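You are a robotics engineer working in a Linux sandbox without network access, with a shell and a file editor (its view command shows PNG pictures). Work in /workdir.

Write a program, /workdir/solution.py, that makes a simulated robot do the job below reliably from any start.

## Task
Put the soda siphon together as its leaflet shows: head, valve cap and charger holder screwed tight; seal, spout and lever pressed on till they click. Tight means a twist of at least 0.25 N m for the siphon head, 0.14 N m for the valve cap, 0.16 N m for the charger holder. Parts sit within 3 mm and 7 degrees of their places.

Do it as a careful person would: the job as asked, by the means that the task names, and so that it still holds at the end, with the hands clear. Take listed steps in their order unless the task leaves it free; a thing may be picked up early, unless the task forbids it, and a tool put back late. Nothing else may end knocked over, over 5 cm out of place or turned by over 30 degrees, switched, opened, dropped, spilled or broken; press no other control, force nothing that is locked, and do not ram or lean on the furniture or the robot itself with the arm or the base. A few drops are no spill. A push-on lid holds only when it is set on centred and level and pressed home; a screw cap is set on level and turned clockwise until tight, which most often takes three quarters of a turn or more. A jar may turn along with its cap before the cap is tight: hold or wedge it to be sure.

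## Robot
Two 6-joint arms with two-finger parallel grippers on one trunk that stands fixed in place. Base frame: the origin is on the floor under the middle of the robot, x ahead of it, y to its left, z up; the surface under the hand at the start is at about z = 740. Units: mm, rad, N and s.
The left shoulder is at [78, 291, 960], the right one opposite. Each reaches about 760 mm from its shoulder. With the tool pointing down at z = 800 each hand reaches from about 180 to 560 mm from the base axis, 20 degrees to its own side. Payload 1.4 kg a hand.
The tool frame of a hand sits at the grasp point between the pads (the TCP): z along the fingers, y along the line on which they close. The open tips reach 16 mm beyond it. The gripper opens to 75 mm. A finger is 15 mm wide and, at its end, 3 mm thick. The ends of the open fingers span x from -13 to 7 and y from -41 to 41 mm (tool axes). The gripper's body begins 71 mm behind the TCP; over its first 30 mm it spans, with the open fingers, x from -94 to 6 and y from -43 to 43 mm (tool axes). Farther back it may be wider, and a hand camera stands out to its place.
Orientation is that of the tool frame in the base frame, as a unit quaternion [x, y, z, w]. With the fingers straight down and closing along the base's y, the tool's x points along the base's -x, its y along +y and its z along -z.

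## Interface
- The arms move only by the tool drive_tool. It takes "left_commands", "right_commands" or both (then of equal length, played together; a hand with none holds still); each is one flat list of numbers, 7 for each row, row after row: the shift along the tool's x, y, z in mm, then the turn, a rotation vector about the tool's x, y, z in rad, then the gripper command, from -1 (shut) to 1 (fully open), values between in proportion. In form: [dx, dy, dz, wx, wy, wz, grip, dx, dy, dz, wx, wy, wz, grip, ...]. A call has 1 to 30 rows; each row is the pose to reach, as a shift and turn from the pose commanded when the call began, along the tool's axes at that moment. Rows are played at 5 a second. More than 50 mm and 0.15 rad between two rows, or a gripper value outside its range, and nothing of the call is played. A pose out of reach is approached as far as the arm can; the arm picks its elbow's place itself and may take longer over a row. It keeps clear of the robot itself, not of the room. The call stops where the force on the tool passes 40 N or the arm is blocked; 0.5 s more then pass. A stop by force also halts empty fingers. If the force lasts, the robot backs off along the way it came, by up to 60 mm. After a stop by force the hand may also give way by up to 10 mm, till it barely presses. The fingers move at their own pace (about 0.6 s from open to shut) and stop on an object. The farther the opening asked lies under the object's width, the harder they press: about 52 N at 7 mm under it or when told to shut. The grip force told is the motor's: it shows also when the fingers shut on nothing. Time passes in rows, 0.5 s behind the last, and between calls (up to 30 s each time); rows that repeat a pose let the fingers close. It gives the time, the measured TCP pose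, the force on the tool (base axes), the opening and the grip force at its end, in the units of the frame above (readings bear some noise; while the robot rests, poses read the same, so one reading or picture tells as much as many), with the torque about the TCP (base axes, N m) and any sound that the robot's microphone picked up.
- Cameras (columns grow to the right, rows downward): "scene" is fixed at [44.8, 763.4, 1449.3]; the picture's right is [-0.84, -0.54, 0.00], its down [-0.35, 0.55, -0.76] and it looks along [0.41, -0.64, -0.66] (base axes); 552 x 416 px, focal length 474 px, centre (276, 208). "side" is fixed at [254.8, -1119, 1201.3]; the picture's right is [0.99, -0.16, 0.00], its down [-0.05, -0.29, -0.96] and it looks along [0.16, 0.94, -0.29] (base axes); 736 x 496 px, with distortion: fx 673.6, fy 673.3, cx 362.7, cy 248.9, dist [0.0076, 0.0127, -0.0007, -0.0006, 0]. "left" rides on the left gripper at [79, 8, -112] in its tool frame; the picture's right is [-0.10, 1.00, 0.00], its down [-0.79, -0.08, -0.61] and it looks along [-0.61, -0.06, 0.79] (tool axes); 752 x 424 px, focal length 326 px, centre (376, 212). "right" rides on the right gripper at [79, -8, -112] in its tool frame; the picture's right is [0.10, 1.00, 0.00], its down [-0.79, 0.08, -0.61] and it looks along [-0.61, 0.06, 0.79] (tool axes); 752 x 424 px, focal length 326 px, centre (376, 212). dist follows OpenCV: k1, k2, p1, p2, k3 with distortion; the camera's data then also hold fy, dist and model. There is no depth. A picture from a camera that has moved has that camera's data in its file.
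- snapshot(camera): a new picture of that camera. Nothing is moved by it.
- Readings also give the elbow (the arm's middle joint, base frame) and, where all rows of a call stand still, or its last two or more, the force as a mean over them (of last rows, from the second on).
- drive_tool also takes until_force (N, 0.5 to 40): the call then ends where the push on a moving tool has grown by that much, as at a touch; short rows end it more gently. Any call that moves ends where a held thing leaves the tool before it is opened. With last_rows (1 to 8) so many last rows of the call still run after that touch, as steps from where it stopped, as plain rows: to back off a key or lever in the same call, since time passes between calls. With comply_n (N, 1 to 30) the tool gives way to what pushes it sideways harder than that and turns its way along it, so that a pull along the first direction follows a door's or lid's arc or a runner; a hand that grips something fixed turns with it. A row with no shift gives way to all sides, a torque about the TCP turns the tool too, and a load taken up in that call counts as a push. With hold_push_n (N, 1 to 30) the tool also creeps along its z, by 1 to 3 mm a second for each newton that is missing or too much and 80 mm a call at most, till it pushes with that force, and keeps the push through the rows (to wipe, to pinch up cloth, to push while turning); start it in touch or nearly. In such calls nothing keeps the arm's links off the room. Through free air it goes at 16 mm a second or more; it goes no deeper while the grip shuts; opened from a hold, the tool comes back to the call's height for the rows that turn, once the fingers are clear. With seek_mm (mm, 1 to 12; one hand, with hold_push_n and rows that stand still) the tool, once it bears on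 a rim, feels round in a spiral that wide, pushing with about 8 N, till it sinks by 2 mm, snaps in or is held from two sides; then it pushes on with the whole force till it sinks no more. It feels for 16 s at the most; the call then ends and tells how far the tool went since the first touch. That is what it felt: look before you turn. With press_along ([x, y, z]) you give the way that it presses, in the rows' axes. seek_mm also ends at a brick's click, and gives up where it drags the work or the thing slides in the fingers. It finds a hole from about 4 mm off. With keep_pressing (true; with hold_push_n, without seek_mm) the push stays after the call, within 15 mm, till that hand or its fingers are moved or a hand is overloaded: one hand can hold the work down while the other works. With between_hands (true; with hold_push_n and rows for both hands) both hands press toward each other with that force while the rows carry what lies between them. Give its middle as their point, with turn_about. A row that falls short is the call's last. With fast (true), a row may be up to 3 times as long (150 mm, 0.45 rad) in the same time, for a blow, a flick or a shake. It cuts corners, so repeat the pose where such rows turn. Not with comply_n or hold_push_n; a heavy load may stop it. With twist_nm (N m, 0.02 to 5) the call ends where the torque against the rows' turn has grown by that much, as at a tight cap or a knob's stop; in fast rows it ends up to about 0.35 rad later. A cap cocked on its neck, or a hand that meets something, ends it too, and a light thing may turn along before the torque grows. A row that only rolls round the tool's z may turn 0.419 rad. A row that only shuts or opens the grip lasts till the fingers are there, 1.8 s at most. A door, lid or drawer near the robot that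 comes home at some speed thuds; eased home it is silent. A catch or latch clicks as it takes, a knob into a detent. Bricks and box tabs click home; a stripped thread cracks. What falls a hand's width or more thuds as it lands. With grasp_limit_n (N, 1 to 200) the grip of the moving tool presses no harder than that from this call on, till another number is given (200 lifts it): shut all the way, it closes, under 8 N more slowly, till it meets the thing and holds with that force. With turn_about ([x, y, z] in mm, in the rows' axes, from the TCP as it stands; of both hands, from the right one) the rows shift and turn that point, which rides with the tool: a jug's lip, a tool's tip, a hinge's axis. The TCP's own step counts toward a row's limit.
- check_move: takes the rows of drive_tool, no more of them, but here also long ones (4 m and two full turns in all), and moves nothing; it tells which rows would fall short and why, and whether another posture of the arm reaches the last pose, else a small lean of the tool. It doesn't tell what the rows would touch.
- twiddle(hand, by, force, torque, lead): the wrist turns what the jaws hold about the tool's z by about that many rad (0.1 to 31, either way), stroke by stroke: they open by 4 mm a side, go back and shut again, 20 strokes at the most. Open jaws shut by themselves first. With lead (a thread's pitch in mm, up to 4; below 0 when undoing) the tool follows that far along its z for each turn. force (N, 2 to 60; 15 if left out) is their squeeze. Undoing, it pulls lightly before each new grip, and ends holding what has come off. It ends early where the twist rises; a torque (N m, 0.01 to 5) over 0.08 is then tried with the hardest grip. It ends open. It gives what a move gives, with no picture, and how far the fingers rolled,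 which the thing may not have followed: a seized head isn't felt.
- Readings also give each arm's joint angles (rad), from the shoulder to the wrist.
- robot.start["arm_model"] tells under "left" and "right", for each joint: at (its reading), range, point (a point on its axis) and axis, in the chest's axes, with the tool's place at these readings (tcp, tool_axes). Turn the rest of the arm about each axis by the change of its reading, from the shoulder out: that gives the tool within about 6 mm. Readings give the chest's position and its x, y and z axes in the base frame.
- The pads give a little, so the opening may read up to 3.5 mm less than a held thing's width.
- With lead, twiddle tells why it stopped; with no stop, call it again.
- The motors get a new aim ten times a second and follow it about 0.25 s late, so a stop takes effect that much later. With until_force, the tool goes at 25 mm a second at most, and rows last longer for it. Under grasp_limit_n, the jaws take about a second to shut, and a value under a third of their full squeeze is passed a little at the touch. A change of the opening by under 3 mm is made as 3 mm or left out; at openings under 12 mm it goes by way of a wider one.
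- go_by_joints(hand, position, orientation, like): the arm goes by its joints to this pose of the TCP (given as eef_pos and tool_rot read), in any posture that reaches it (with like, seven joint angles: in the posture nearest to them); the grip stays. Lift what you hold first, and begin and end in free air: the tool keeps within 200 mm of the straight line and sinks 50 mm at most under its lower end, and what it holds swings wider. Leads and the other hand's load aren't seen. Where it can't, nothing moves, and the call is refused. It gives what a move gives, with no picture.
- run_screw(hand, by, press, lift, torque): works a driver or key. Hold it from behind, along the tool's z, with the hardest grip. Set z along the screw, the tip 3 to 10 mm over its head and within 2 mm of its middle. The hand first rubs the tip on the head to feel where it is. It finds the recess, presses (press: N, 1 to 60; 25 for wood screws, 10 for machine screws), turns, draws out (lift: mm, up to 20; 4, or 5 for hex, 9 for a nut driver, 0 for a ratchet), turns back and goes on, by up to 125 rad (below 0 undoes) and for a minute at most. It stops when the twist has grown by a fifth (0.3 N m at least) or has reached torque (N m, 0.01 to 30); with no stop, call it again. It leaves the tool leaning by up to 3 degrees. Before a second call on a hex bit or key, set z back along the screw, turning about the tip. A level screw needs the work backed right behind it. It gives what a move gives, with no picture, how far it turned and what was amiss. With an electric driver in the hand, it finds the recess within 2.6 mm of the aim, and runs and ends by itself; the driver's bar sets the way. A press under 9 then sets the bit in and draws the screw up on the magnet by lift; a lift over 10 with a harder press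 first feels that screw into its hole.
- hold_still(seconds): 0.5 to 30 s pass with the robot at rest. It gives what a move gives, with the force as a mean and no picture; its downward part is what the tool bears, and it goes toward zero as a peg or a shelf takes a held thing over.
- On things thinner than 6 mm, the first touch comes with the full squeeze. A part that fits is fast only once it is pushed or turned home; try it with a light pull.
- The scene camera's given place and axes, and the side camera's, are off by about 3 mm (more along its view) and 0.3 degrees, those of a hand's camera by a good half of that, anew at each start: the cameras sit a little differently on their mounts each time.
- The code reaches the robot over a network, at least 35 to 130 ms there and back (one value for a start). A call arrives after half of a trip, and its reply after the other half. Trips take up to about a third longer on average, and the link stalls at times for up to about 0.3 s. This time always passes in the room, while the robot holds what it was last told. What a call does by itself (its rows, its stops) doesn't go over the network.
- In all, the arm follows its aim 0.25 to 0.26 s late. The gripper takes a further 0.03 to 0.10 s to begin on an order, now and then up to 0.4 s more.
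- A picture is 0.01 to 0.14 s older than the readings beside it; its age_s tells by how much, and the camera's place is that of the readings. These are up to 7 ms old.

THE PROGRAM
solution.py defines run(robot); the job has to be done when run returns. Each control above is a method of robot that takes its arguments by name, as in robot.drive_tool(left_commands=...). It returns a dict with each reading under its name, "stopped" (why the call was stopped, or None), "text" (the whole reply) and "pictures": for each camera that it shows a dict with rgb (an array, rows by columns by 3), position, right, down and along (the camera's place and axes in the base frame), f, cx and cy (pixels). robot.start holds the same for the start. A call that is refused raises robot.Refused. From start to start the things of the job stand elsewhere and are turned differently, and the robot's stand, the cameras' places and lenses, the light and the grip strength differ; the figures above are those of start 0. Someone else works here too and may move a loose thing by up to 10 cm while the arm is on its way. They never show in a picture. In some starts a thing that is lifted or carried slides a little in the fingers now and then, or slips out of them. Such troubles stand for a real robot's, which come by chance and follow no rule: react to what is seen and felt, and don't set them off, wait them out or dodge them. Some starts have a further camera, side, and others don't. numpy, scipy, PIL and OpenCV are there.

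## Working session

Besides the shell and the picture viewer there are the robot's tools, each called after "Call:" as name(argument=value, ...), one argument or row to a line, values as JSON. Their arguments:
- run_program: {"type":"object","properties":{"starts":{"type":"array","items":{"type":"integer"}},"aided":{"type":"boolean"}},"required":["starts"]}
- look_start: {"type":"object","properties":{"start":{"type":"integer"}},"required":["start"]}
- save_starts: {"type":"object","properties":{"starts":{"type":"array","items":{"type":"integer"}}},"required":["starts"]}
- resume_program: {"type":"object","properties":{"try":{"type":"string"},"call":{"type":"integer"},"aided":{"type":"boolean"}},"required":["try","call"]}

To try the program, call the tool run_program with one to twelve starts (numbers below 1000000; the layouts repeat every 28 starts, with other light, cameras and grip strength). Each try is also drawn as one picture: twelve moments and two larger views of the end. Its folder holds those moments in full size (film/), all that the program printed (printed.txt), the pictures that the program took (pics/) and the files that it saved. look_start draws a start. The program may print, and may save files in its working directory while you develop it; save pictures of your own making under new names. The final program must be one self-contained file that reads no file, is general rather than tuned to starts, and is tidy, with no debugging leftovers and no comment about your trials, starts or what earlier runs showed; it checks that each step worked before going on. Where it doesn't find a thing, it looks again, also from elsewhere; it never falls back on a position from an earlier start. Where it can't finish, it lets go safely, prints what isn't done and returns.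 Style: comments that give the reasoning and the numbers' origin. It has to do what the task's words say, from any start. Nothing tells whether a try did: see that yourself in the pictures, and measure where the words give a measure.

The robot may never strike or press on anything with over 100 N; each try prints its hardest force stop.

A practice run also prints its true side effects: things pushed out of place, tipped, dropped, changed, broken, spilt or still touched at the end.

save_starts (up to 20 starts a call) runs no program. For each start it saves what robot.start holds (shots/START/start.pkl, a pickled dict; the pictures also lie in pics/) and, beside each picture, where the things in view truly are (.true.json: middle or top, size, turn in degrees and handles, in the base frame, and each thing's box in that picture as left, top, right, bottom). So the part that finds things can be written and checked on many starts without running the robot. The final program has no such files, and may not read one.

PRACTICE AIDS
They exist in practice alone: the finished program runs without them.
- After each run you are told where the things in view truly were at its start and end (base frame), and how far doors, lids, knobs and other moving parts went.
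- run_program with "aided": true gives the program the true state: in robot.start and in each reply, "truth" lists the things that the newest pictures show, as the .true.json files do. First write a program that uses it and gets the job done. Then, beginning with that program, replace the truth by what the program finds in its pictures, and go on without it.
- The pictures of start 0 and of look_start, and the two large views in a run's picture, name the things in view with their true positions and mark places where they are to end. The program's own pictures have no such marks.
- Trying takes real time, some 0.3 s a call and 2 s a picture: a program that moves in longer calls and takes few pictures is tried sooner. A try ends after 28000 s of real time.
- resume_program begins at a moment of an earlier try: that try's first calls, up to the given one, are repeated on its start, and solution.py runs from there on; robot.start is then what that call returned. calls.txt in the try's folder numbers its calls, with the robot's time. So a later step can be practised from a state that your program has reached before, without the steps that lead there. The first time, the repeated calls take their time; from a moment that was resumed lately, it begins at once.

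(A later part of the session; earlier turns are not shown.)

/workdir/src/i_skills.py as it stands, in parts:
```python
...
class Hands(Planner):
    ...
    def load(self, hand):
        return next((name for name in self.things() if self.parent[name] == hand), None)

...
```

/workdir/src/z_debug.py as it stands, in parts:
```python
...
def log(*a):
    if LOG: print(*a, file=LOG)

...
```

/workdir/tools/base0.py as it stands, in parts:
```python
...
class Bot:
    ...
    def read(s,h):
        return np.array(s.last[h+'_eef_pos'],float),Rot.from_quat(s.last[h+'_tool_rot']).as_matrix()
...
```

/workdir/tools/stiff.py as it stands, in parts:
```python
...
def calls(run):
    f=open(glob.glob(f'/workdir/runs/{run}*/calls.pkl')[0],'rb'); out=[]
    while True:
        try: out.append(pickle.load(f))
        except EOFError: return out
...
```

Call:
run_program(
  starts=[2940,2942,2943,2944,2945,2946,2947,2948,2949,2950],
  aided=true,
)

```text
start 2940: the program ran to its end; ended at 2463 s after 1449 calls; force stops 0; side effects: none; picture: runs/048_start2940/film.png
truly, at the start (base frame, mm): siphon bottle middle [414.0, 175.0, 832.0], turned -50.0 degrees; neck collar middle [268.0, 306.0, 744.0], turned 5.0 degrees; level sleeve middle [406.0, 418.0, 754.0], turned 26.0 degrees; riser tube middle [625.0, 243.0, 750.0], turned 33.0 degrees; neck gasket middle [377.0, 481.0, 743.0], turned -98.0 degrees; valve piston middle [412.0, -286.0, 758.0], turned -124.0 degrees; valve spring middle [593.0, 129.0, 746.0], turned 56.0 degrees; gas charger middle [307.0, 192.0, 772.0], turned -24.0 degrees; siphon head middle [495.0, -74.0, 771.0], turned 64.0 degrees; valve cap middle [370.0, -206.0, 747.0], turned -4.0 degrees; inlet seal middle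 [483.0, -239.0, 745.0], turned -167.0 degrees; charger holder middle [367.0, 54.0, 756.0], turned 75.0 degrees; siphon spout middle [320.0, -51.0, 747.0], turned -79.0 degrees; siphon lever middle [299.0, -182.0, 749.0], turned 74.0 degrees; draining block middle [526.0, 340.0, 759.0], turned -90.0 degrees
truly, at the end (base frame, mm): siphon bottle middle [415.0, 179.0, 832.0], turned -54.0 degrees; neck collar middle [415.0, 179.0, 902.0], turned 25.0 degrees; level sleeve middle [415.0, 179.0, 898.0], turned -28.0 degrees; riser tube middle [415.0, 178.0, 846.0], turned -36.0 degrees; neck gasket middle [415.0, 178.0, 934.0], turned -97.0 degrees; valve piston middle [415.0, 179.0, 969.0], turned -60.0 degrees; valve spring middle [415.0, 179.0, 965.0], turned -15.0 degrees; gas charger middle [461.0, 204.0, 983.0], turned 11.0 degrees; siphon head middle [419.0, 192.0, 942.0], turned 28.0 degrees; valve cap middle [415.0, 179.0, 971.0], turned 56.0 degrees; inlet seal middle [461.0, 204.0, 956.0], turned -115.0 degrees; charger holder middle [461.0, 204.0, 988.0], turned 42.0 degrees; siphon spout middle [362.0, 151.0, 970.0], turned 28.0 degrees; siphon lever middle [416.0, 177.0, 973.0], turned 28.0 degrees; draining block middle [526.0, 340.0, 759.0], turned -90.0 degrees; walnut fudge bar middle [426.0, 710.0, 748.0], turned 4.0 degrees
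Setback: the seal has turned in the fingers.
Setback: the seal has turned in the fingers.
The siphon is put together.
time 2463.4 calls 1449

start 2942: the program ran to its end; ended at 2333 s after 1289 calls; force stops 0; side effects: none; picture: runs/048_start2942/film.png
truly, at the start (base frame, mm): siphon bottle middle [377.0, 214.0, 832.0], turned 6.0 degrees; neck collar middle [549.0, 60.0, 744.0], turned 171.0 degrees; level sleeve middle [498.0, 459.0, 769.0], turned 82.0 degrees; riser tube middle [658.0, 155.0, 750.0], turned 10.0 degrees; neck gasket middle [564.0, 167.0, 743.0], turned 59.0 degrees; valve piston middle [442.0, 118.0, 758.0], turned 33.0 degrees; valve spring middle [468.0, 207.0, 746.0], turned 140.0 degrees; gas charger middle [533.0, 218.0, 772.0], turned -16.0 degrees; siphon head middle [673.0, -82.0, 771.0], turned 172.0 degrees; valve cap middle [323.0, -225.0, 747.0], turned -36.0 degrees; inlet seal middle [611.0, -172.0, 745.0], turned -133.0 degrees; charger holder middle [550.0, -123.0, 756.0], turned 167.0 degrees; siphon spout middle [460.0, 48.0, 747.0], turned -93.0 degrees; siphon lever middle [333.0, -91.0, 749.0], turned 85.0 degrees
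truly, at the end (base frame, mm): siphon bottle middle [343.0, 150.0, 832.0], turned -121.0 degrees; neck collar middle [344.0, 150.0, 902.0], turned -93.0 degrees; level sleeve middle [343.0, 150.0, 898.0], turned 179.0 degrees; riser tube middle [344.0, 150.0, 846.0], turned 165.0 degrees; neck gasket middle [344.0, 150.0, 934.0], turned 20.0 degrees; valve spring middle [344.0, 150.0, 965.0], turned 19.0 degrees; gas charger middle [326.0, 199.0, 983.0], turned 64.0 degrees; siphon head middle [332.0, 156.0, 942.0], turned 110.0 degrees; valve cap middle [343.0, 150.0, 971.0], turned -172.0 degrees; inlet seal middle [326.0, 199.0, 956.0], turned -43.0 degrees; charger holder middle [326.0, 199.0, 988.0], turned 155.0 degrees; siphon spout middle [364.0, 94.0, 970.0], turned 110.0 degrees; siphon lever middle [345.0, 151.0, 973.0], turned 110.0 degrees; draining block middle [576.0, 390.0, 759.0], turned -90.0 degrees
The siphon is put together.
time 2333.2 calls 1289

start 2943: the program ran to its end; ended at 2829 s after 1482 calls; force stops 0; side effects: none; picture: runs/048_start2943/film.png
truly, at the start (base frame, mm): siphon bottle middle [605.0, 203.0, 832.0], turned 122.0 degrees; neck collar middle [450.0, 470.0, 744.0], turned 38.0 degrees; level sleeve middle [373.0, 455.0, 769.0], turned 174.0 degrees; riser tube middle [426.0, 222.0, 750.0], turned -44.0 degrees; neck gasket middle [667.0, 449.0, 743.0], turned 153.0 degrees; valve piston middle [700.0, 101.0, 758.0], turned -125.0 degrees; valve spring middle [317.0, 50.0, 746.0], turned 180.0 degrees; gas charger middle [317.0, 111.0, 772.0], turned 67.0 degrees; siphon head middle [472.0, 85.0, 771.0], turned 66.0 degrees; valve cap middle [506.0, -65.0, 747.0], turned 46.0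 degrees; inlet seal middle [306.0, 194.0, 745.0], turned 24.0 degrees; charger holder middle [663.0, -96.0, 756.0], turned 49.0 degrees; siphon spout middle [375.0, 5.0, 747.0], turned -75.0 degrees; siphon lever middle [418.0, -119.0, 749.0], turned 104.0 degrees
truly, at the end (base frame, mm): siphon bottle middle [341.0, -222.0, 832.0], turned 71.0 degrees; neck collar middle [341.0, -222.0, 902.0], turned 3.0 degrees; level sleeve middle [341.0, -223.0, 898.0], turned 68.0 degrees; riser tube middle [341.0, -223.0, 846.0], turned -49.0 degrees; neck gasket middle [341.0, -223.0, 934.0], turned 32.0 degrees; valve piston middle [340.0, -223.0, 969.0], turned -158.0 degrees; valve spring middle [340.0, -222.0, 965.0], turned -153.0 degrees; gas charger middle [391.0, -208.0, 983.0], turned 94.0 degrees; siphon head middle [347.0, -211.0, 942.0], turned 16.0 degrees; valve cap middle [341.0, -222.0, 971.0], turned 23.0 degrees; inlet seal middle [391.0, -208.0, 956.0], turned -55.0 degrees; charger holder middle [663.0, -96.0, 756.0], turned 49.0 degrees; siphon spout middle [284.0, -239.0, 970.0], turned 17.0 degrees; siphon lever middle [418.0, -119.0, 749.0], turned 104.0 degrees; draining block middle [576.0, 390.0, 759.0], turned -90.0 degrees
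Setback: the gasket isn't where it was.
Setback: there is no way to take the holder.
Setback: there is no way to take the holder.
Setback: there is no way to take the holder.
Setback: there is no way to take the holder.
Setback: there is no way to take the holder.
Setback: there is no way to take the holder.
Setback: there is no way to take the holder.
Setback: there is no way to take the holder.
Setback: there is no way to take the holder.
Setback: there is no way to take the holder.
Not done: holder, lever
time 2828.7 calls 1482

start 2944: the program ran to its end; ended at 3900 s after 2442 calls; force stops 0; side effects: sf lever is still touched; picture: runs/048_start2944/film.png
truly, at the start (base frame, mm): siphon bottle middle [531.0, 369.0, 832.0], turned -89.0 degrees; neck collar middle [695.0, 14.0, 744.0], turned 150.0 degrees; level sleeve middle [699.0, 339.0, 769.0], turned -46.0 degrees; riser tube middle [461.0, 208.0, 750.0], turned -71.0 degrees; neck gasket middle [414.0, 222.0, 743.0], turned -98.0 degrees; valve piston middle [578.0, 93.0, 758.0], turned 129.0 degrees; valve spring middle [412.0, 110.0, 746.0], turned -10.0 degrees; gas charger middle [692.0, -52.0, 772.0], turned 104.0 degrees; siphon head middle [552.0, -18.0, 771.0], turned -126.0 degrees; valve cap middle [516.0, 122.0, 747.0], turned 25.0 degrees; inlet seal middle [463.0, -36.0, 745.0], turned 105.0 degrees; charger holder middle [678.0, -285.0, 756.0], turned -108.0 degrees; siphon spout middle [510.0, -177.0, 747.0], turned -100.0 degrees; siphon lever middle [379.0, -176.0, 749.0], turned 105.0 degrees; draining block middle [626.0, 240.0, 759.0], turned -90.0 degrees
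truly, at the end (base frame, mm): siphon bottle middle [372.0, -74.0, 832.0], turned 31.0 degrees; neck collar middle [371.0, -74.0, 902.0], turned 119.0 degrees; level sleeve middle [372.0, -73.0, 898.0], turned 161.0 degrees; riser tube middle [373.0, -73.0, 846.0], turned 98.0 degrees; neck gasket middle [373.0, -73.0, 934.0], turned -109.0 degrees; valve piston middle [371.0, -73.0, 969.0], turned -104.0 degrees; valve spring middle [371.0, -74.0, 965.0], turned -174.0 degrees; gas charger middle [405.0, -34.0, 983.0], turned 151.0 degrees; siphon head middle [371.0, -60.0, 942.0], turned 51.0 degrees; valve cap middle [372.0, -74.0, 971.0], turned 121.0 degrees; inlet seal middle [405.0, -33.0, 956.0], turned -161.0 degrees; charger holder middle [405.0, -33.0, 988.0], turned 165.0 degrees; siphon spout middle [334.0, -119.0, 970.0], turned 51.0 degrees; siphon lever middle [373.0, -76.0, 974.0], turned 48.0 degrees
truly, parts that move: brown mailer right inner wall turns from 90 (shut) to 0 (open) degrees: 0 at the start, 0 to 0 on the way, 0 at the end
Setback: the sleeve isn't where it was.
Setback: the left arm was stopped.
Setback: the riser doesn't go in.
Setback: the riser doesn't go in.
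Setback: the seal doesn't go in.
Setback: the seal doesn't go in.
time 3895.0 calls 2442
EXC SystemError('time cap') ['slide:1400', 'follow:1386', 'play:1369', 'call:2535']

start 2945: the program ran to its end; ended at 2974 s after 1574 calls; force stops 0; side effects: none; picture: runs/048_start2945/film.png
truly, at the start (base frame, mm): siphon bottle middle [497.0, 18.0, 832.0], turned -52.0 degrees; neck collar middle [287.0, -110.0, 744.0], turned -72.0 degrees; level sleeve middle [522.0, 326.0, 769.0], turned 156.0 degrees; riser tube middle [277.0, 89.0, 750.0], turned 174.0 degrees; neck gasket middle [445.0, 253.0, 743.0], turned 34.0 degrees; valve piston middle [598.0, -449.0, 758.0], turned -7.0 degrees; valve spring middle [519.0, -445.0, 746.0], turned -22.0 degrees; gas charger middle [331.0, 226.0, 772.0], turned 172.0 degrees; siphon head middle [621.0, -276.0, 771.0], turned 83.0 degrees; valve cap middle [361.0, -357.0, 747.0], turned -2.0 degrees; inlet seal middle [352.0, -35.0, 745.0], turned -65.0 degrees; charger holder middle [438.0, -355.0, 756.0], turned 125.0 degrees; siphon spout middle [371.0, -265.0, 747.0], turned -71.0 degrees; siphon lever middle [288.0, -244.0, 749.0], turned 108.0 degrees; draining block middle [522.0, 221.0, 759.0], turned -96.0 degrees; walnut fudge bar middle [426.0, 560.0, 748.0], turned 4.0 degrees
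truly, at the end (base frame, mm): siphon bottle middle [376.0, 99.0, 832.0], turned -50.0 degrees; neck collar middle [377.0, 100.0, 902.0], turned 47.0 degrees; level sleeve middle [377.0, 99.0, 898.0], turned 47.0 degrees; riser tube middle [376.0, 99.0, 846.0], turned -85.0 degrees; neck gasket middle [376.0, 98.0, 934.0], turned 86.0 degrees; valve piston middle [377.0, 99.0, 969.0], turned 24.0 degrees; valve spring middle [377.0, 99.0, 965.0], turned 83.0 degrees; gas charger middle [331.0, 226.0, 772.0], turned 172.0 degrees; siphon head middle [366.0, 107.0, 942.0], turned 98.0 degrees; valve cap middle [376.0, 99.0, 970.0], turned 135.0 degrees; inlet seal middle [369.0, 151.0, 961.0], turned -41.0 degrees; charger holder middle [438.0, -355.0, 756.0], turned 125.0 degrees; siphon spout middle [384.0, 40.0, 969.0], turned 96.0 degrees; siphon lever middle [288.0, -244.0, 749.0], turned 108.0 degrees; walnut fudge bar middle [426.0, 560.0, 748.0], turned 4.0 degrees; draining block middle [522.0, 221.0, 759.0], turned -96.0 degrees
truly, parts that move: brown mailer right inner wall turns from 90 (shut) to 0 (open) degrees: 0 at the start, 0 to 0 on the way, 0 at the end
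Setback: the spring isn't where it was.
Setback: the seal doesn't sit as it should.
Setback: the left arm was stopped.
Setback: the seal is nowhere to be seen.
Setback: the seal is nowhere to be seen.
Setback: the seal is nowhere to be seen.
Setback: the seal is nowhere to be seen.
Setback: the seal is nowhere to be seen.
Setback: the seal is nowhere to be seen.
Setback: the seal is nowhere to be seen.
Setback: the seal is nowhere to be seen.
Not done: seal, charger, holder, lever
time 2974.4 calls 1574

start 2946: the program ran to its end; ended at 1043 s after 347 calls; force stops 0; side effects: none; picture: runs/048_start2946/film.png
truly, at the start (base frame, mm): siphon bottle middle [680.0, 222.0, 832.0], turned 76.0 degrees; neck collar middle [365.0, 308.0, 744.0], turned 157.0 degrees; level sleeve middle [476.0, 94.0, 769.0], turned -118.0 degrees; riser tube middle [480.0, 321.0, 750.0], turned 162.0 degrees; neck gasket middle [603.0, 373.0, 743.0], turned 35.0 degrees; valve piston middle [416.0, 115.0, 758.0], turned 71.0 degrees; valve spring middle [404.0, -38.0, 746.0], turned -11.0 degrees; gas charger middle [520.0, -50.0, 772.0], turned -9.0 degrees; siphon head middle [617.0, -202.0, 771.0], turned 107.0 degrees; valve cap middle [339.0, 20.0, 747.0], turned -1.0 degrees; inlet seal middle [647.0, 72.0, 745.0], turned 137.0 degrees; charger holder middle [525.0, -323.0, 756.0], turned 167.0 degrees; siphon spout middle [472.0, -126.0, 747.0], turned -100.0 degrees; siphon lever middle [402.0, -257.0, 749.0], turned 68.0 degrees; draining block middle [576.0, 240.0, 759.0], turned -90.0 degrees
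truly, at the end (base frame, mm): siphon bottle middle [764.0, 633.0, 785.0], turned -91.0 degrees; neck collar middle [365.0, 308.0, 744.0], turned 157.0 degrees; level sleeve middle [476.0, 94.0, 769.0], turned -118.0 degrees; riser tube middle [480.0, 321.0, 750.0], turned 162.0 degrees; neck gasket middle [603.0, 373.0, 743.0], turned 35.0 degrees; valve piston middle [416.0, 115.0, 758.0], turned 71.0 degrees; valve spring middle [404.0, -38.0, 746.0], turned -11.0 degrees; gas charger middle [520.0, -50.0, 772.0], turned -9.0 degrees; siphon head middle [617.0, -202.0, 771.0], turned 107.0 degrees; valve cap middle [339.0, 20.0, 747.0], turned -1.0 degrees; inlet seal middle [647.0, 72.0, 745.0], turned 137.0 degrees; charger holder middle [525.0, -323.0, 756.0], turned 167.0 degrees; siphon spout middle [472.0, -126.0, 747.0], turned -100.0 degrees; siphon lever middle [402.0, -257.0, 749.0], turned 68.0 degrees; walnut fudge bar middle [476.0, 610.0, 748.0], turned 4.0 degrees; draining block middle [576.0, 240.0, 759.0], turned -90.0 degrees
Setback: the left arm was stopped.
Setback: the bottle is nowhere to be seen.
Setback: the bottle is nowhere to be seen.
Setback: the bottle is nowhere to be seen.
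Setback: the bottle is nowhere to be seen.
Setback: the bottle is nowhere to be seen.
Setback: the bottle is nowhere to be seen.
Setback: the bottle is nowhere to be seen.
Setback: the bottle is nowhere to be seen.
Setback: the bottle is nowhere to be seen.
Not done: collar, sleeve, riser, gasket, head, piston, spring, cap, spout, seal, charger, holder, lever
time 1043.0 calls 347

start 2947: the program ran to its end; ended at 2255 s after 1287 calls; force stops 0; side effects: none; picture: runs/048_start2947/film.png
truly, at the start (base frame, mm): siphon bottle middle [643.0, 29.0, 832.0], turned 132.0 degrees; neck collar middle [376.0, 61.0, 744.0], turned 157.0 degrees; level sleeve middle [556.0, 201.0, 769.0], turned -173.0 degrees; riser tube middle [726.0, 267.0, 750.0], turned -171.0 degrees; neck gasket middle [515.0, 143.0, 743.0], turned -72.0 degrees; valve piston middle [559.0, -116.0, 758.0], turned 28.0 degrees; valve spring middle [466.0, 31.0, 746.0], turned -95.0 degrees; gas charger middle [740.0, -99.0, 772.0], turned -72.0 degrees; siphon head middle [654.0, -147.0, 771.0], turned 66.0 degrees; valve cap middle [479.0, -272.0, 747.0], turned 60.0 degrees; inlet seal middle [514.0, 30.0, 745.0], turned -95.0 degrees; charger holder middle [555.0, -330.0, 756.0], turned 122.0 degrees; siphon spout middle [491.0, -111.0, 747.0], turned -122.0 degrees; siphon lever middle [401.0, -140.0, 749.0], turned 82.0 degrees
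truly, at the end (base frame, mm): siphon bottle middle [384.0, 191.0, 832.0], turned 128.0 degrees; neck collar middle [383.0, 191.0, 902.0], turned 168.0 degrees; level sleeve middle [384.0, 191.0, 898.0], turned 66.0 degrees; riser tube middle [384.0, 191.0, 846.0], turned -79.0 degrees; neck gasket middle [385.0, 192.0, 934.0], turned -136.0 degrees; valve piston middle [383.0, 191.0, 969.0], turned 41.0 degrees; valve spring middle [383.0, 191.0, 965.0], turned -31.0 degrees; gas charger middle [370.0, 241.0, 983.0], turned -12.0 degrees; siphon head middle [372.0, 198.0, 942.0], turned 106.0 degrees; valve cap middle [384.0, 191.0, 971.0], turned 87.0 degrees; inlet seal middle [369.0, 241.0, 956.0], turned -40.0 degrees; charger holder middle [369.0, 241.0, 988.0], turned 133.0 degrees; siphon spout middle [400.0, 134.0, 970.0], turned 105.0 degrees; siphon lever middle [386.0, 192.0, 973.0], turned 106.0 degrees; walnut fudge bar middle [526.0, 610.0, 748.0], turned 4.0 degrees
truly, parts that move: brown mailer right inner wall turns from 90 (shut) to 0 (open) degrees: 0 at the start, 0 to 0 on the way, 0 at the end
Setback: the spout isn't where it was.
The siphon is put together.
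time 2255.4 calls 1287

start 2948: the program ran to its end; ended at 3020 s after 1718 calls; force stops 0; side effects: none; picture: runs/048_start2948/film.png
truly, at the start (base frame, mm): siphon bottle middle [659.0, 134.0, 832.0], turned 110.0 degrees; neck collar middle [560.0, 85.0, 744.0], turned 50.0 degrees; level sleeve middle [577.0, -157.0, 769.0], turned 28.0 degrees; riser tube middle [665.0, -119.0, 750.0], turned -125.0 degrees; neck gasket middle [463.0, -137.0, 743.0], turned 51.0 degrees; valve piston middle [230.0, -365.0, 758.0], turned -103.0 degrees; valve spring middle [322.0, -273.0, 746.0], turned 75.0 degrees; gas charger middle [511.0, 34.0, 772.0], turned -83.0 degrees; siphon head middle [596.0, -257.0, 771.0], turned -145.0 degrees; valve cap middle [410.0, -356.0, 747.0], turned 65.0 degrees; inlet seal middle [511.0, -83.0, 745.0], turned 119.0 degrees; charger holder middle [347.0, -65.0, 756.0], turned 141.0 degrees; siphon spout middle [412.0, -8.0, 747.0], turned -139.0 degrees; siphon lever middle [213.0, -184.0, 749.0], turned 52.0 degrees
truly, at the end (base frame, mm): siphon bottle middle [291.0, -192.0, 832.0], turned 47.0 degrees; neck collar middle [290.0, -193.0, 902.0], turned 72.0 degrees; level sleeve middle [291.0, -192.0, 898.0], turned 135.0 degrees; riser tube middle [292.0, -192.0, 846.0], turned 123.0 degrees; neck gasket middle [291.0, -192.0, 934.0], turned 32.0 degrees; valve piston middle [291.0, -192.0, 969.0], turned 159.0 degrees; valve spring middle [291.0, -192.0, 965.0], turned 42.0 degrees; gas charger middle [304.0, -243.0, 983.0], turned 42.0 degrees; siphon head middle [302.0, -199.0, 942.0], turned -75.0 degrees; valve cap middle [291.0, -192.0, 971.0], turned 139.0 degrees; inlet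 seal middle [304.0, -243.0, 956.0], turned -95.0 degrees; charger holder middle [304.0, -243.0, 988.0], turned 148.0 degrees; siphon spout middle [276.0, -135.0, 970.0], turned -75.0 degrees; siphon lever middle [289.0, -193.0, 973.0], turned -75.0 degrees
Setback: the riser has turned in the fingers.
Setback: the riser has turned in the fingers.
The siphon is put together.
time 3019.7 calls 1718

start 2949: the program ran to its end; ended at 2789 s after 1631 calls; force stops 0; side effects: none; picture: runs/048_start2949/film.png
truly, at the start (base frame, mm): siphon bottle middle [574.0, 187.0, 832.0], turned -92.0 degrees; neck collar middle [324.0, 199.0, 744.0], turned -14.0 degrees; level sleeve middle [485.0, 239.0, 769.0], turned -75.0 degrees; riser tube middle [403.0, 385.0, 750.0], turned -144.0 degrees; neck gasket middle [463.0, 540.0, 743.0], turned -24.0 degrees; valve piston middle [394.0, 35.0, 758.0], turned -179.0 degrees; valve spring middle [333.0, 134.0, 746.0], turned -91.0 degrees; gas charger middle [685.0, 494.0, 772.0], turned 136.0 degrees; siphon head middle [505.0, 2.0, 771.0], turned -93.0 degrees; valve cap middle [551.0, -245.0, 747.0], turned 34.0 degrees; inlet seal middle [489.0, 185.0, 745.0], turned 87.0 degrees; charger holder middle [610.0, -141.0, 756.0], turned 126.0 degrees; siphon spout middle [340.0, 31.0, 747.0], turned -90.0 degrees; siphon lever middle [379.0, -79.0, 749.0], turned 103.0 degrees; draining block middle [576.0, 390.0, 759.0], turned -90.0 degrees
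truly, at the end (base frame, mm): siphon bottle middle [339.0, -221.0, 832.0], turned -172.0 degrees; neck collar middle [339.0, -220.0, 902.0], turned -174.0 degrees; level sleeve middle [339.0, -222.0, 898.0], turned -64.0 degrees; riser tube middle [339.0, -222.0, 846.0], turned 169.0 degrees; neck gasket middle [338.0, -221.0, 934.0], turned 132.0 degrees; valve piston middle [340.0, -221.0, 969.0], turned 148.0 degrees; valve spring middle [339.0, -221.0, 965.0], turned -76.0 degrees; gas charger middle [347.0, -273.0, 983.0], turned 174.0 degrees; siphon head middle [350.0, -229.0, 942.0], turned -81.0 degrees; valve cap middle [339.0, -221.0, 971.0], turned 84.0 degrees; inlet seal middle [347.0, -273.0, 956.0], turned 45.0 degrees; charger holder middle [347.0, -273.0, 988.0], turned 164.0 degrees; siphon spout middle [330.0, -163.0, 970.0], turned -80.0 degrees; siphon lever middle [337.0, -221.0, 973.0], turned -82.0 degrees; draining block middle [576.0, 390.0, 759.0], turned -90.0 degrees
Setback: the seal has turned in the fingers.
Setback: the seal has turned in the fingers.
Setback: the seal doesn't sit as it should.
The siphon is put together.
time 2788.8 calls 1631

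start 2950: the program ran to its end; ended at 2569 s after 1422 calls; force stops 0; side effects: none; picture: runs/048_start2950/film.png
truly, at the start (base frame, mm): siphon bottle middle [591.0, 180.0, 832.0], turned -60.0 degrees; neck collar middle [651.0, 457.0, 744.0], turned 89.0 degrees; level sleeve middle [519.0, 344.0, 769.0], turned -169.0 degrees; riser tube middle [435.0, 190.0, 750.0], turned -43.0 degrees; neck gasket middle [473.0, 304.0, 743.0], turned 83.0 degrees; valve piston middle [368.0, 368.0, 758.0], turned 152.0 degrees; valve spring middle [388.0, -193.0, 746.0], turned 150.0 degrees; gas charger middle [335.0, 175.0, 772.0], turned -151.0 degrees; siphon head middle [610.0, -16.0, 771.0], turned 52.0 degrees; valve cap middle [515.0, -85.0, 747.0], turned -4.0 degrees; inlet seal middle [348.0, -33.0, 745.0], turned 135.0 degrees; charger holder middle [621.0, -160.0, 756.0], turned 120.0 degrees; siphon spout middle [442.0, 46.0, 747.0], turned -71.0 degrees; siphon lever middle [322.0, -121.0, 749.0], turned 96.0 degrees; draining block middle [576.0, 390.0, 759.0], turned -90.0 degrees
truly, at the end (base frame, mm): siphon bottle middle [339.0, 58.0, 832.0], turned -81.0 degrees; neck collar middle [338.0, 58.0, 902.0], turned 62.0 degrees; level sleeve middle [340.0, 58.0, 898.0], turned 69.0 degrees; riser tube middle [340.0, 58.0, 846.0], turned -29.0 degrees; neck gasket middle [340.0, 58.0, 934.0], turned -97.0 degrees; valve piston middle [339.0, 59.0, 969.0], turned 158.0 degrees; valve spring middle [339.0, 59.0, 965.0], turned 155.0 degrees; gas charger middle [386.0, 37.0, 983.0], turned 115.0 degrees; siphon head middle [351.0, 63.0, 942.0], turned -25.0 degrees; valve cap middle [339.0, 58.0, 971.0], turned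 82.0 degrees; inlet seal middle [386.0, 37.0, 956.0], turned 20.0 degrees; charger holder middle [386.0, 37.0, 988.0], turned 95.0 degrees; siphon spout middle [285.0, 84.0, 970.0], turned -26.0 degrees; siphon lever middle [338.0, 57.0, 973.0], turned -25.0 degrees; draining block middle [576.0, 390.0, 759.0], turned -90.0 degrees
Setback: the gasket isn't where it was.
The siphon is put together.
time 2569.3 calls 1422
```

```bash
cd /workdir; cat tools/lg.sh tools/st.sh; grep -n ">>\|!!\|<<" runs/048_start2946/log.txt | head -30
```

```text
#!/bin/bash
# lg.sh RUN from to : compact log
awk -v a=$2 -v b=$3 '{if (match($0,/^  #[0-9]+/)) n=substr($0,4,RLENGTH-3)+0; if (n>=a && n<=b) print}' /workdir/runs/$1*/log.txt | sed -E 's/ +/ /g; s/\[ /[/g; s/ drive//; s/ sd \[.*//; s/(seen)( (block|leaflet))*/\1/' | cut -c1-${4:-170}
#!/bin/bash
# st.sh RUN 'from pattern' 'to pattern' [lines] : steps, pecks and looks
grep -E '^(>>|<<|!!|PECK)|look|heard|stopped' runs/$1*/log.txt | sed -E 's/ +/ /g; s/\[ /[/g; s/ sd \[.*//; s/ (blo|lea|hol|sea|cap|lev|pis|col|hea|ris|gas)\b//g; s/aim \[[^]]*\] //' | awk -v a="$2" -v b="$3" '$0~a{p=1} $0~b{p=0} p' | cut -c1-${5:-140} | head -${4:-40}
2:>> survey
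38:>> move_bottle
39:>> pick bottle
51:>> set_down bottle
53:!! set_down the left arm was stopped
54:!! move_bottle the left arm was stopped
55:>> back_off
58:>> recover
59:>> seek bottle
60:>> inspect bottle
69:>> survey
99:!! seek the bottle is nowhere to be seen
100:!! recover the bottle is nowhere to be seen
101:>> back_off
102:>> recover
103:>> seek bottle
104:>> inspect bottle
110:>> survey
140:!! seek the bottle is nowhere to be seen
141:!! recover the bottle is nowhere to be seen
142:>> back_off
143:>> recover
144:>> seek bottle
145:>> inspect bottle
151:>> survey
178:!! seek the bottle is nowhere to be seen
179:!! recover the bottle is nowhere to be seen
180:>> back_off
181:>> recover
182:>> seek bottle
```

View /workdir/runs/048_start2946/film.png

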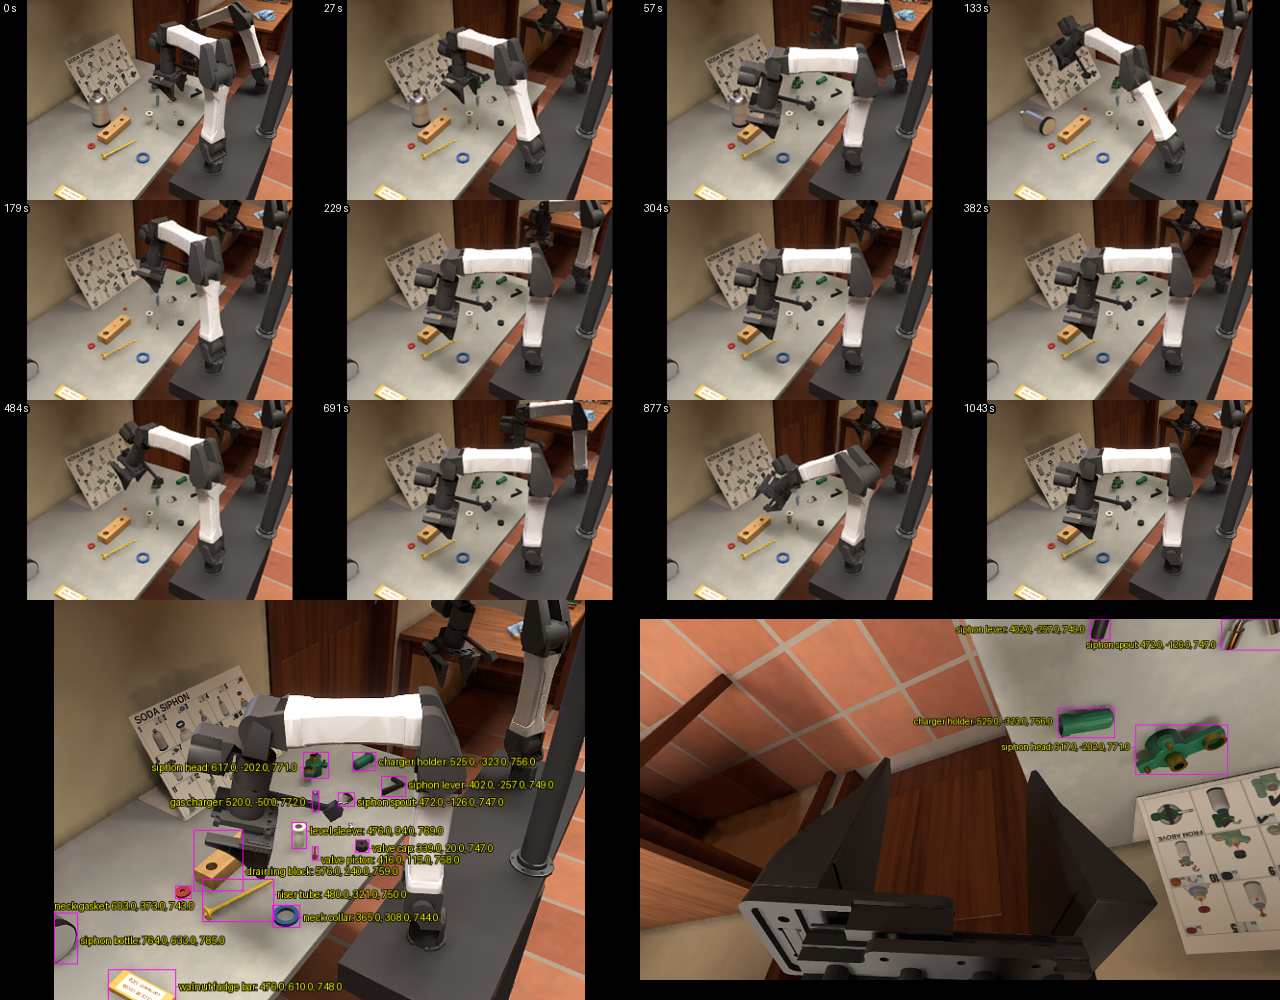

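```bash
cd /workdir; sed -n 38,58p runs/048_start2946/log.txt | cut -c1-420; echo; for r in runs/04[5-8]_*; do echo $r $(grep -A22 ">> pick bottle" $r/log.txt | grep -i "stopped\|left the\|slip" | head -1 | cut -c1-200); done | grep "#"
```

```text
>> move_bottle
>> pick bottle
  #36 118.2 drive l n20 [-159.27 -350.56  132.23    0.25   -0.61    0.47    1.  ]  -> [639.9, 222.7, 948.5] F [0.8, -0.2, 1.8] M [0.04, 0.07, 0.0] w 75.0 0.2 
  #37 119.2 drive l n2 [-0.84  0.04  1.8  -0.   -0.   -0.01  1.  ]  -> [641.5, 222.4, 947.8] F [-6.3, 1.2, -0.4] M [0.02, 0.02, -0.06] w 75.0 0.0 
  #38 look l seen BOTTLE 
  #39 121.1 drive l n3 [0.   0.   0.   0.   0.   0.   0.31]  -> [643.0, 222.1, 949.1] F [-6.0, 1.3, -0.8] M [-0.03, -0.02, 0.01] w 49.0 0.1 
  #40 122.5 drive l n4 [-1.29 -4.95 28.85 -0.01  0.01 -0.01  0.31]  -> [666.2, 218.4, 931.8] F [-6.6, 1.4, -0.2] M [0.03, -0.05, -0.02] w 49.0 0.2 
  #41 look l seen BOTTLE 
  #42 124.6 drive l n5 [ 0.26 -0.08 18.46  0.02  0.01  0.02  0.31]  -> [679.9, 219.0, 919.4] F [6.0, -1.2, -0.2] M [0.0, 0.03, 0.06] w 49.0 0.1 
  #43 126.0 drive l n3 [ 0.  0.  0.  0.  0.  0. -1.] {'grasp_limit_n': 200} -> [679.3, 219.4, 917.7] F [-6.3, 1.5, 0.8] M [-0.11, -0.1, -0.01] w 34.7 54.5 
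  #44 127.9 drive l n6 [-19.28   0.91 -16.21   0.    -0.    -0.    -1.  ]  -> [668.3, 220.9, 928.5] F [-8.9, 0.3, -8.5] M [0.0, -0.09, 0.05] w 34.7 54.4 
  #45 129.8 drive l n7 [-17.    -0.78  -1.77   0.     0.     0.    -1.  ]  -> [677.6, 219.3, 942.4] F [-10.4, 2.0, -8.6] M [-0.01, -0.07, 0.03] w 34.7 53.8 
  #46 look l seen BOTTLE 
>> set_down bottle
  #47 133.5 drive l n6 [ -42.71    2.52 -112.07    0.      0.      0.     -1.  ]  -> [633.0, 216.9, 1058.2] F [6.9, -1.3, 2.9] M [0.0, 0.02, -0.01] w 0.0 41.6 ['stopped in row 6 (left hand): the held thing left the tool; the commanded pose is now the measured one']
!! set_down the left arm was stopped
!! move_bottle the left arm was stopped
>> back_off
  #48 134.7 drive l n3 [ 0.  0.  0.  0.  0.  0. -1.]  -> [632.9, 216.9, 1058.2] F [5.5, -1.3, 2.3] M [0.02, 0.04, 0.0] w 0.0 41.4 
  #49 139.2 drive l n19 [ 243.53  211.5  -219.2    -0.26    0.62   -0.45   -1.  ]  -> [311.0, 431.3, 1026.7] F [-0.9, -1.5, -1.3] M [0.01, -0.01, -0.01] w 0.0 41.2 
>> recover

runs/047_start2926 #49 137.6 drive l n8 [ 93. -74.35 -119.55 -0. -0.03 -0.01 -1. ] -> [450.1, 28.1, 996.2] F [0.8, -0.5, 0.4] M [0.04, 0.0, -0.01] w 0.0 39.7 ['stopped in row 4 (left hand): the held th
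runs/048_start2946 #47 133.5 drive l n6 [ -42.71 2.52 -112.07 0. 0. 0. -1. ] -> [633.0, 216.9, 1058.2] F [6.9, -1.3, 2.9] M [0.0, 0.02, -0.01] w 0.0 41.6 ['stopped in row 6 (left hand): the held
```

```bash
cd /workdir; python - <<'E'
import pickle,glob,re
for r in sorted(glob.glob('runs/04[2-8]_*')):
    try: f=open(r+'/calls.pkl','rb')
    except: continue
    L=open(r+'/log.txt').read().split('\n')
    while True:
        try: n,k,kw,rep=pickle.load(f)
        except Exception: break
        if rep.get('stopped') and 'twist' not in str(rep['stopped']):
            i=next((i for i,l in enumerate(L) if l.startswith(f'  #{n} ')),0)
            ctx=[l for l in L[:i] if l.startswith('>>')][-1:]
            print(r[5:],n,ctx,str(rep['stopped'])[:130],rep.get('heard',''))
E
```

```text
042_start2818 692 ['>> screw head'] stopped in row 9 (right hand): the torque grew by the amount asked; the commanded pose is now the measured one 
042_start2818 714 ['>> tighten right 0.25'] stopped in row 2 (right hand): the torque grew by the amount asked; the commanded pose is now the measured one 
042_start2818 989 ['>> screw cap'] stopped in row 4 (right hand): the torque grew by the amount asked; the commanded pose is now the measured one 
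042_start2818 1097 ['>> press spout'] stopped in row 2 (right hand): the force on the tool passed its limit at 47 N (the readings are from after the stop); the commande 
042_start2818 1631 ['>> screw holder'] stopped in row 18 (right hand): the torque grew by the amount asked; the commanded pose is now the measured one 
042_start2818 1653 ['>> tighten right 0.16'] stopped in row 2 (right hand): the torque grew by the amount asked; the commanded pose is now the measured one 
042_start2820 1495 ['>> screw head'] stopped in row 2 (left hand): the torque grew by the amount asked; the commanded pose is now the measured one 
042_start2820 1595 ['>> screw head'] stopped in row 12 (left hand): the torque grew by the amount asked; the commanded pose is now the measured one 
042_start2820 1874 ['>> screw cap'] stopped in row 5 (left hand): the torque grew by the amount asked; the commanded pose is now the measured one 
042_start2825 420 ['>> set_down head'] stopped in row 11 (right hand): the held thing left the tool; the commanded pose is now the measured one thud
042_start2861 528 ['>> screw head'] stopped in row 21 (left hand): the torque grew by the amount asked; the commanded pose is now the measured one 
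042_start2861 739 ['>> pick cap'] stopped in row 1 (right hand): the force on the tool passed its limit at 40 N (the readings are from after the stop); the commande 
042_start2861 892 ['>> screw cap'] stopped in row 8 (left hand): the torque grew by the amount asked; the commanded pose is now the measured one 
045_start2884 469 ['>> screw head'] stopped in row 22 (left hand): the torque grew by the amount asked; the commanded pose is now the measured one 
045_start2884 914 ['>> screw cap'] stopped in row 6 (left hand): the torque grew by the amount asked; the commanded pose is now the measured one 
045_start2886 465 ['>> screw head'] stopped in row 7 (left hand): the torque grew by the amount asked; the commanded pose is now the measured one 
045_start2886 898 ['>> screw cap'] stopped in row 4 (left hand): the torque grew by the amount asked; the commanded pose is now the measured one 
045_start2886 918 ['>> tighten left 0.14'] stopped in row 3 (left hand): the torque grew by the amount asked; the commanded pose is now the measured one 
045_start2886 1643 ['>> screw holder'] stopped in row 15 (left hand): the torque grew by the amount asked; the commanded pose is now the measured one 
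045_start2889 544 ['>> screw head'] stopped in row 12 (left hand): the torque grew by the amount asked; the commanded pose is now the measured one 
045_start2890 704 ['>> screw head'] stopped in row 11 (right hand): the torque grew by the amount asked; the commanded pose is now the measured one 
045_start2890 727 ['>> tighten right 0.25'] stopped in row 3 (right hand): the torque grew by the amount asked; the commanded pose is now the measured one 
045_start2890 1017 ['>> screw cap'] stopped in row 8 (right hand): the torque grew by the amount asked; the commanded pose is now the measured one 
045_start2891 492 ['>> screw head'] stopped in row 9 (left hand): the torque grew by the amount asked; the commanded pose is now the measured one 
045_start2891 515 ['>> tighten left 0.25'] stopped in row 3 (left hand): the torque grew by the amount asked; the commanded pose is now the measured one 
045_start2892 653 ['>> screw head'] stopped in row 9 (right hand): the torque grew by the amount asked; the commanded pose is now the measured one 
045_start2892 673 ['>> pick piston'] stopped in row 3 (right hand): the arm was blocked (arm near the robot's body); the commanded pose is now the measured one 
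045_start2893 643 ['>> screw head'] stopped in row 11 (right hand): the torque grew by the amount asked; the commanded pose is now the measured one 
046_start2902 592 ['>> screw head'] stopped in row 12 (right hand): the torque grew by the amount asked; the commanded pose is now the measured one 
046_start2902 843 ['>> screw cap'] stopped in row 21 (right hand): the torque grew by the amount asked; the commanded pose is now the measured one 
046_start2902 863 ['>> tighten right 0.14'] stopped in row 3 (right hand): the torque grew by the amount asked; the commanded pose is now the measured one 
046_start2902 1449 ['>> screw holder'] stopped in row 3 (right hand): the torque grew by the amount asked; the commanded pose is now the measured one 
046_start2903 441 ['>> screw head'] stopped in row 12 (left hand): the torque grew by the amount asked; the commanded pose is now the measured one 
046_start2903 683 ['>> screw cap'] stopped in row 5 (left hand): the torque grew by the amount asked; the commanded pose is now the measured one 
046_start2903 704 ['>> tighten left 0.14'] stopped in row 2 (left hand): the torque grew by the amount asked; the commanded pose is now the measured one 
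046_start2903 1214 ['>> screw holder'] stopped in row 20 (left hand): the torque grew by the amount asked; the commanded pose is now the measured one 
047_start2923 582 ['>> screw head'] stopped in row 11 (left hand): the torque grew by the amount asked; the commanded pose is now the measured one 
047_start2923 893 ['>> screw cap'] stopped in row 5 (left hand): the torque grew by the amount asked; the commanded pose is now the measured one 
047_start2923 915 ['>> tighten left 0.14'] stopped in row 3 (left hand): the torque grew by the amount asked; the commanded pose is now the measured one 
047_start2923 1400 ['>> screw holder'] stopped in row 17 (left hand): the torque grew by the amount asked; the commanded pose is now the measured one 
047_start2923 1424 ['>> tighten left 0.16'] stopped in row 3 (left hand): the torque grew by the amount asked; the commanded pose is now the measured one 
047_start2924 461 ['>> screw head'] stopped in row 20 (right hand): the torque grew by the amount asked; the commanded pose is now the measured one 
047_start2924 739 ['>> screw cap'] stopped in row 18 (right hand): the torque grew by the amount asked; the commanded pose is now the measured one 
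047_start2924 1305 ['>> screw holder'] stopped in row 15 (right hand): the torque grew by the amount asked; the commanded pose is now the measured one 
047_start2925 481 ['>> screw head'] stopped in row 10 (right hand): the torque grew by the amount asked; the commanded pose is now the measured one 
047_start2925 756 ['>> screw cap'] stopped in row 7 (right hand): the torque grew by the amount asked; the commanded pose is now the measured one 
047_start2925 779 ['>> tighten right 0.14'] stopped in row 2 (right hand): the torque grew by the amount asked; the commanded pose is now the measured one 
047_start2925 1306 ['>> screw holder'] stopped in row 14 (right hand): the torque grew by the amount asked; the commanded pose is now the measured one 
047_start2925 1328 ['>> tighten right 0.16'] stopped in row 2 (right hand): the torque grew by the amount asked; the commanded pose is now the measured one 
047_start2926 49 ['>> set_down bottle'] stopped in row 4 (left hand): the held thing left the tool; the commanded pose is now the measured one 
047_start2926 500 ['>> screw head'] stopped in row 19 (left hand): the torque grew by the amount asked; the commanded pose is now the measured one 
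047_start2927 515 ['>> screw head'] stopped in row 23 (left hand): the torque grew by the amount asked; the commanded pose is now the measured one 
047_start2928 353 ['>> pick head'] stopped in row 6 (left hand): the held thing left the tool; the commanded pose is now the measured one 
047_start2928 522 ['>> screw head'] stopped in row 6 (right hand): the torque grew by the amount asked; the commanded pose is now the measured one 
047_start2929 439 ['>> screw head'] stopped in row 3 (left hand): the torque grew by the amount asked; the commanded pose is now the measured one 
047_start2929 538 ['>> tighten left 0.25'] stopped in row 10 (left hand): the torque grew by the amount asked; the commanded pose is now the measured one 
047_start2929 559 ['>> tighten left 0.25'] stopped in row 3 (left hand): the torque grew by the amount asked; the commanded pose is now the measured one 
047_start2929 815 ['>> screw cap'] stopped in row 5 (left hand): the torque grew by the amount asked; the commanded pose is now the measured one 
047_start2929 835 ['>> tighten left 0.14'] stopped in row 2 (left hand): the torque grew by the amount asked; the commanded pose is now the measured one 
047_start2929 1242 ['>> screw holder'] stopped in row 3 (left hand): the torque grew by the amount asked; the commanded pose is now the measured one 
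047_start2932 426 ['>> screw head'] stopped in row 8 (left hand): the torque grew by the amount asked; the commanded pose is now the measured one 
047_start2932 666 ['>> screw cap'] stopped in row 5 (left hand): the torque grew by the amount asked; the commanded pose is now the measured one 
047_start2932 686 ['>> tighten left 0.14'] stopped in row 3 (left hand): the torque grew by the amount asked; the commanded pose is now the measured one 
047_start2932 1113 ['>> screw holder'] stopped in row 16 (left hand): the torque grew by the amount asked; the commanded pose is now the measured one 
047_start2932 1134 ['>> tighten left 0.16'] stopped in row 2 (left hand): the torque grew by the amount asked; the commanded pose is now the measured one 
047_start2933 534 ['>> screw head'] stopped in row 2 (left hand): the torque grew by the amount asked; the commanded pose is now the measured one 
047_start2933 785 ['>> screw cap'] stopped in row 21 (left hand): the torque grew by the amount asked; the commanded pose is now the measured one 
047_start2933 1329 ['>> screw holder'] stopped in row 15 (left hand): the torque grew by the amount asked; the commanded pose is now the measured one 
047_start2933 1350 ['>> tighten left 0.16'] stopped in row 2 (left hand): the torque grew by the amount asked; the commanded pose is now the measured one 
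047_start2934 522 ['>> screw head'] stopped in row 10 (left hand): the torque grew by the amount asked; the commanded pose is now the measured one 
047_start2934 772 ['>> screw cap'] stopped in row 6 (left hand): the torque grew by the amount asked; the commanded pose is now the measured one 
047_start2934 1211 ['>> screw holder'] stopped in row 16 (left hand): the torque grew by the amount asked; the commanded pose is now the measured one 
048_start2940 505 ['>> screw head'] stopped in row 23 (left hand): the torque grew by the amount asked; the commanded pose is now the measured one 
048_start2940 768 ['>> screw cap'] stopped in row 21 (left hand): the torque grew by the amount asked; the commanded pose is now the measured one 
048_start2940 788 ['>> tighten left 0.14'] stopped in row 3 (left hand): the torque grew by the amount asked; the commanded pose is now the measured one 
048_start2940 1356 ['>> screw holder'] stopped in row 14 (left hand): the torque grew by the amount asked; the commanded pose is now the measured one 
048_start2942 449 ['>> screw head'] stopped in row 7 (left hand): the torque grew by the amount asked; the commanded pose is now the measured one 
048_start2942 696 ['>> screw cap'] stopped in row 8 (left hand): the torque grew by the amount asked; the commanded pose is now the measured one 
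048_start2942 1186 ['>> screw holder'] stopped in row 15 (left hand): the torque grew by the amount asked; the commanded pose is now the measured one 
048_start2943 742 ['>> screw head'] stopped in row 8 (right hand): the torque grew by the amount asked; the commanded pose is now the measured one 
048_start2943 762 ['>> tighten right 0.25'] stopped in row 3 (right hand): the torque grew by the amount asked; the commanded pose is now the measured one 
048_start2943 1041 ['>> screw cap'] stopped in row 4 (right hand): the torque grew by the amount asked; the commanded pose is now the measured one 
048_start2943 1063 ['>> tighten right 0.14'] stopped in row 3 (right hand): the torque grew by the amount asked; the commanded pose is now the measured one 
048_start2944 165 ['>> carry sleeve'] stopped in row 5 (left hand): the held thing left the tool; the commanded pose is now the measured one 
048_start2944 1283 ['>> screw head'] stopped in row 8 (right hand): the torque grew by the amount asked; the commanded pose is now the measured one 
048_start2944 1523 ['>> screw cap'] stopped in row 20 (right hand): the torque grew by the amount asked; the commanded pose is now the measured one 
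048_start2944 2343 ['>> screw holder'] stopped in row 3 (right hand): the torque grew by the amount asked; the commanded pose is now the measured one 
048_start2945 700 ['>> screw head'] stopped in row 7 (left hand): the torque grew by the amount asked; the commanded pose is now the measured one 
048_start2945 1026 ['>> screw cap'] stopped in row 17 (left hand): the torque grew by the amount asked; the commanded pose is now the measured one 
048_start2945 1052 ['>> tighten left 0.14'] stopped in row 2 (left hand): the torque grew by the amount asked; the commanded pose is now the measured one 
048_start2945 1292 ['>> insert seal'] stopped in row 12 (left hand): the held thing left the tool; the commanded pose is now the measured one 
048_start2946 47 ['>> set_down bottle'] stopped in row 6 (left hand): the held thing left the tool; the commanded pose is now the measured one 
048_start2947 483 ['>> screw head'] stopped in row 11 (left hand): the torque grew by the amount asked; the commanded pose is now the measured one 
048_start2947 720 ['>> screw cap'] stopped in row 9 (left hand): the torque grew by the amount asked; the commanded pose is now the measured one 
048_start2947 1195 ['>> screw holder'] stopped in row 19 (left hand): the torque grew by the amount asked; the commanded pose is now the measured one 
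048_start2948 923 ['>> screw head'] stopped in row 15 (right hand): the torque grew by the amount asked; the commanded pose is now the measured one 
048_start2948 1165 ['>> screw cap'] stopped in row 10 (right hand): the torque grew by the amount asked; the commanded pose is now the measured one 
048_start2948 1186 ['>> tighten right 0.14'] stopped in row 2 (right hand): the torque grew by the amount asked; the commanded pose is now the measured one 
048_start2948 1577 ['>> screw holder'] stopped in row 14 (right hand): the torque grew by the amount asked; the commanded pose is now the measured one 
048_start2949 609 ['>> screw head'] stopped in row 10 (right hand): the torque grew by the amount asked; the commanded pose is now the measured one 
048_start2949 876 ['>> screw cap'] stopped in row 7 (right hand): the torque grew by the amount asked; the commanded pose is now the measured one 
048_start2949 898 ['>> tighten right 0.14'] stopped in row 3 (right hand): the torque grew by the amount asked; the commanded pose is now the measured one 
048_start2949 1470 ['>> screw holder'] stopped in row 14 (right hand): the torque grew by the amount asked; the commanded pose is now the measured one 
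048_start2950 533 ['>> screw head'] stopped in row 24 (left hand): the torque grew by the amount asked; the commanded pose is now the measured one 
048_start2950 803 ['>> screw cap'] stopped in row 18 (left hand): the torque grew by the amount asked; the commanded pose is now the measured one 
048_start2950 824 ['>> tighten left 0.14'] stopped in row 2 (left hand): the torque grew by the amount asked; the commanded pose is now the measured one 
048_start2950 1283 ['>> screw holder'] stopped in row 16 (left hand): the torque grew by the amount asked; the commanded pose is now the measured one 
048_start2950 1304 ['>> tighten left 0.16'] stopped in row 2 (left hand): the torque grew by the amount asked; the commanded pose is now the measured one 
```

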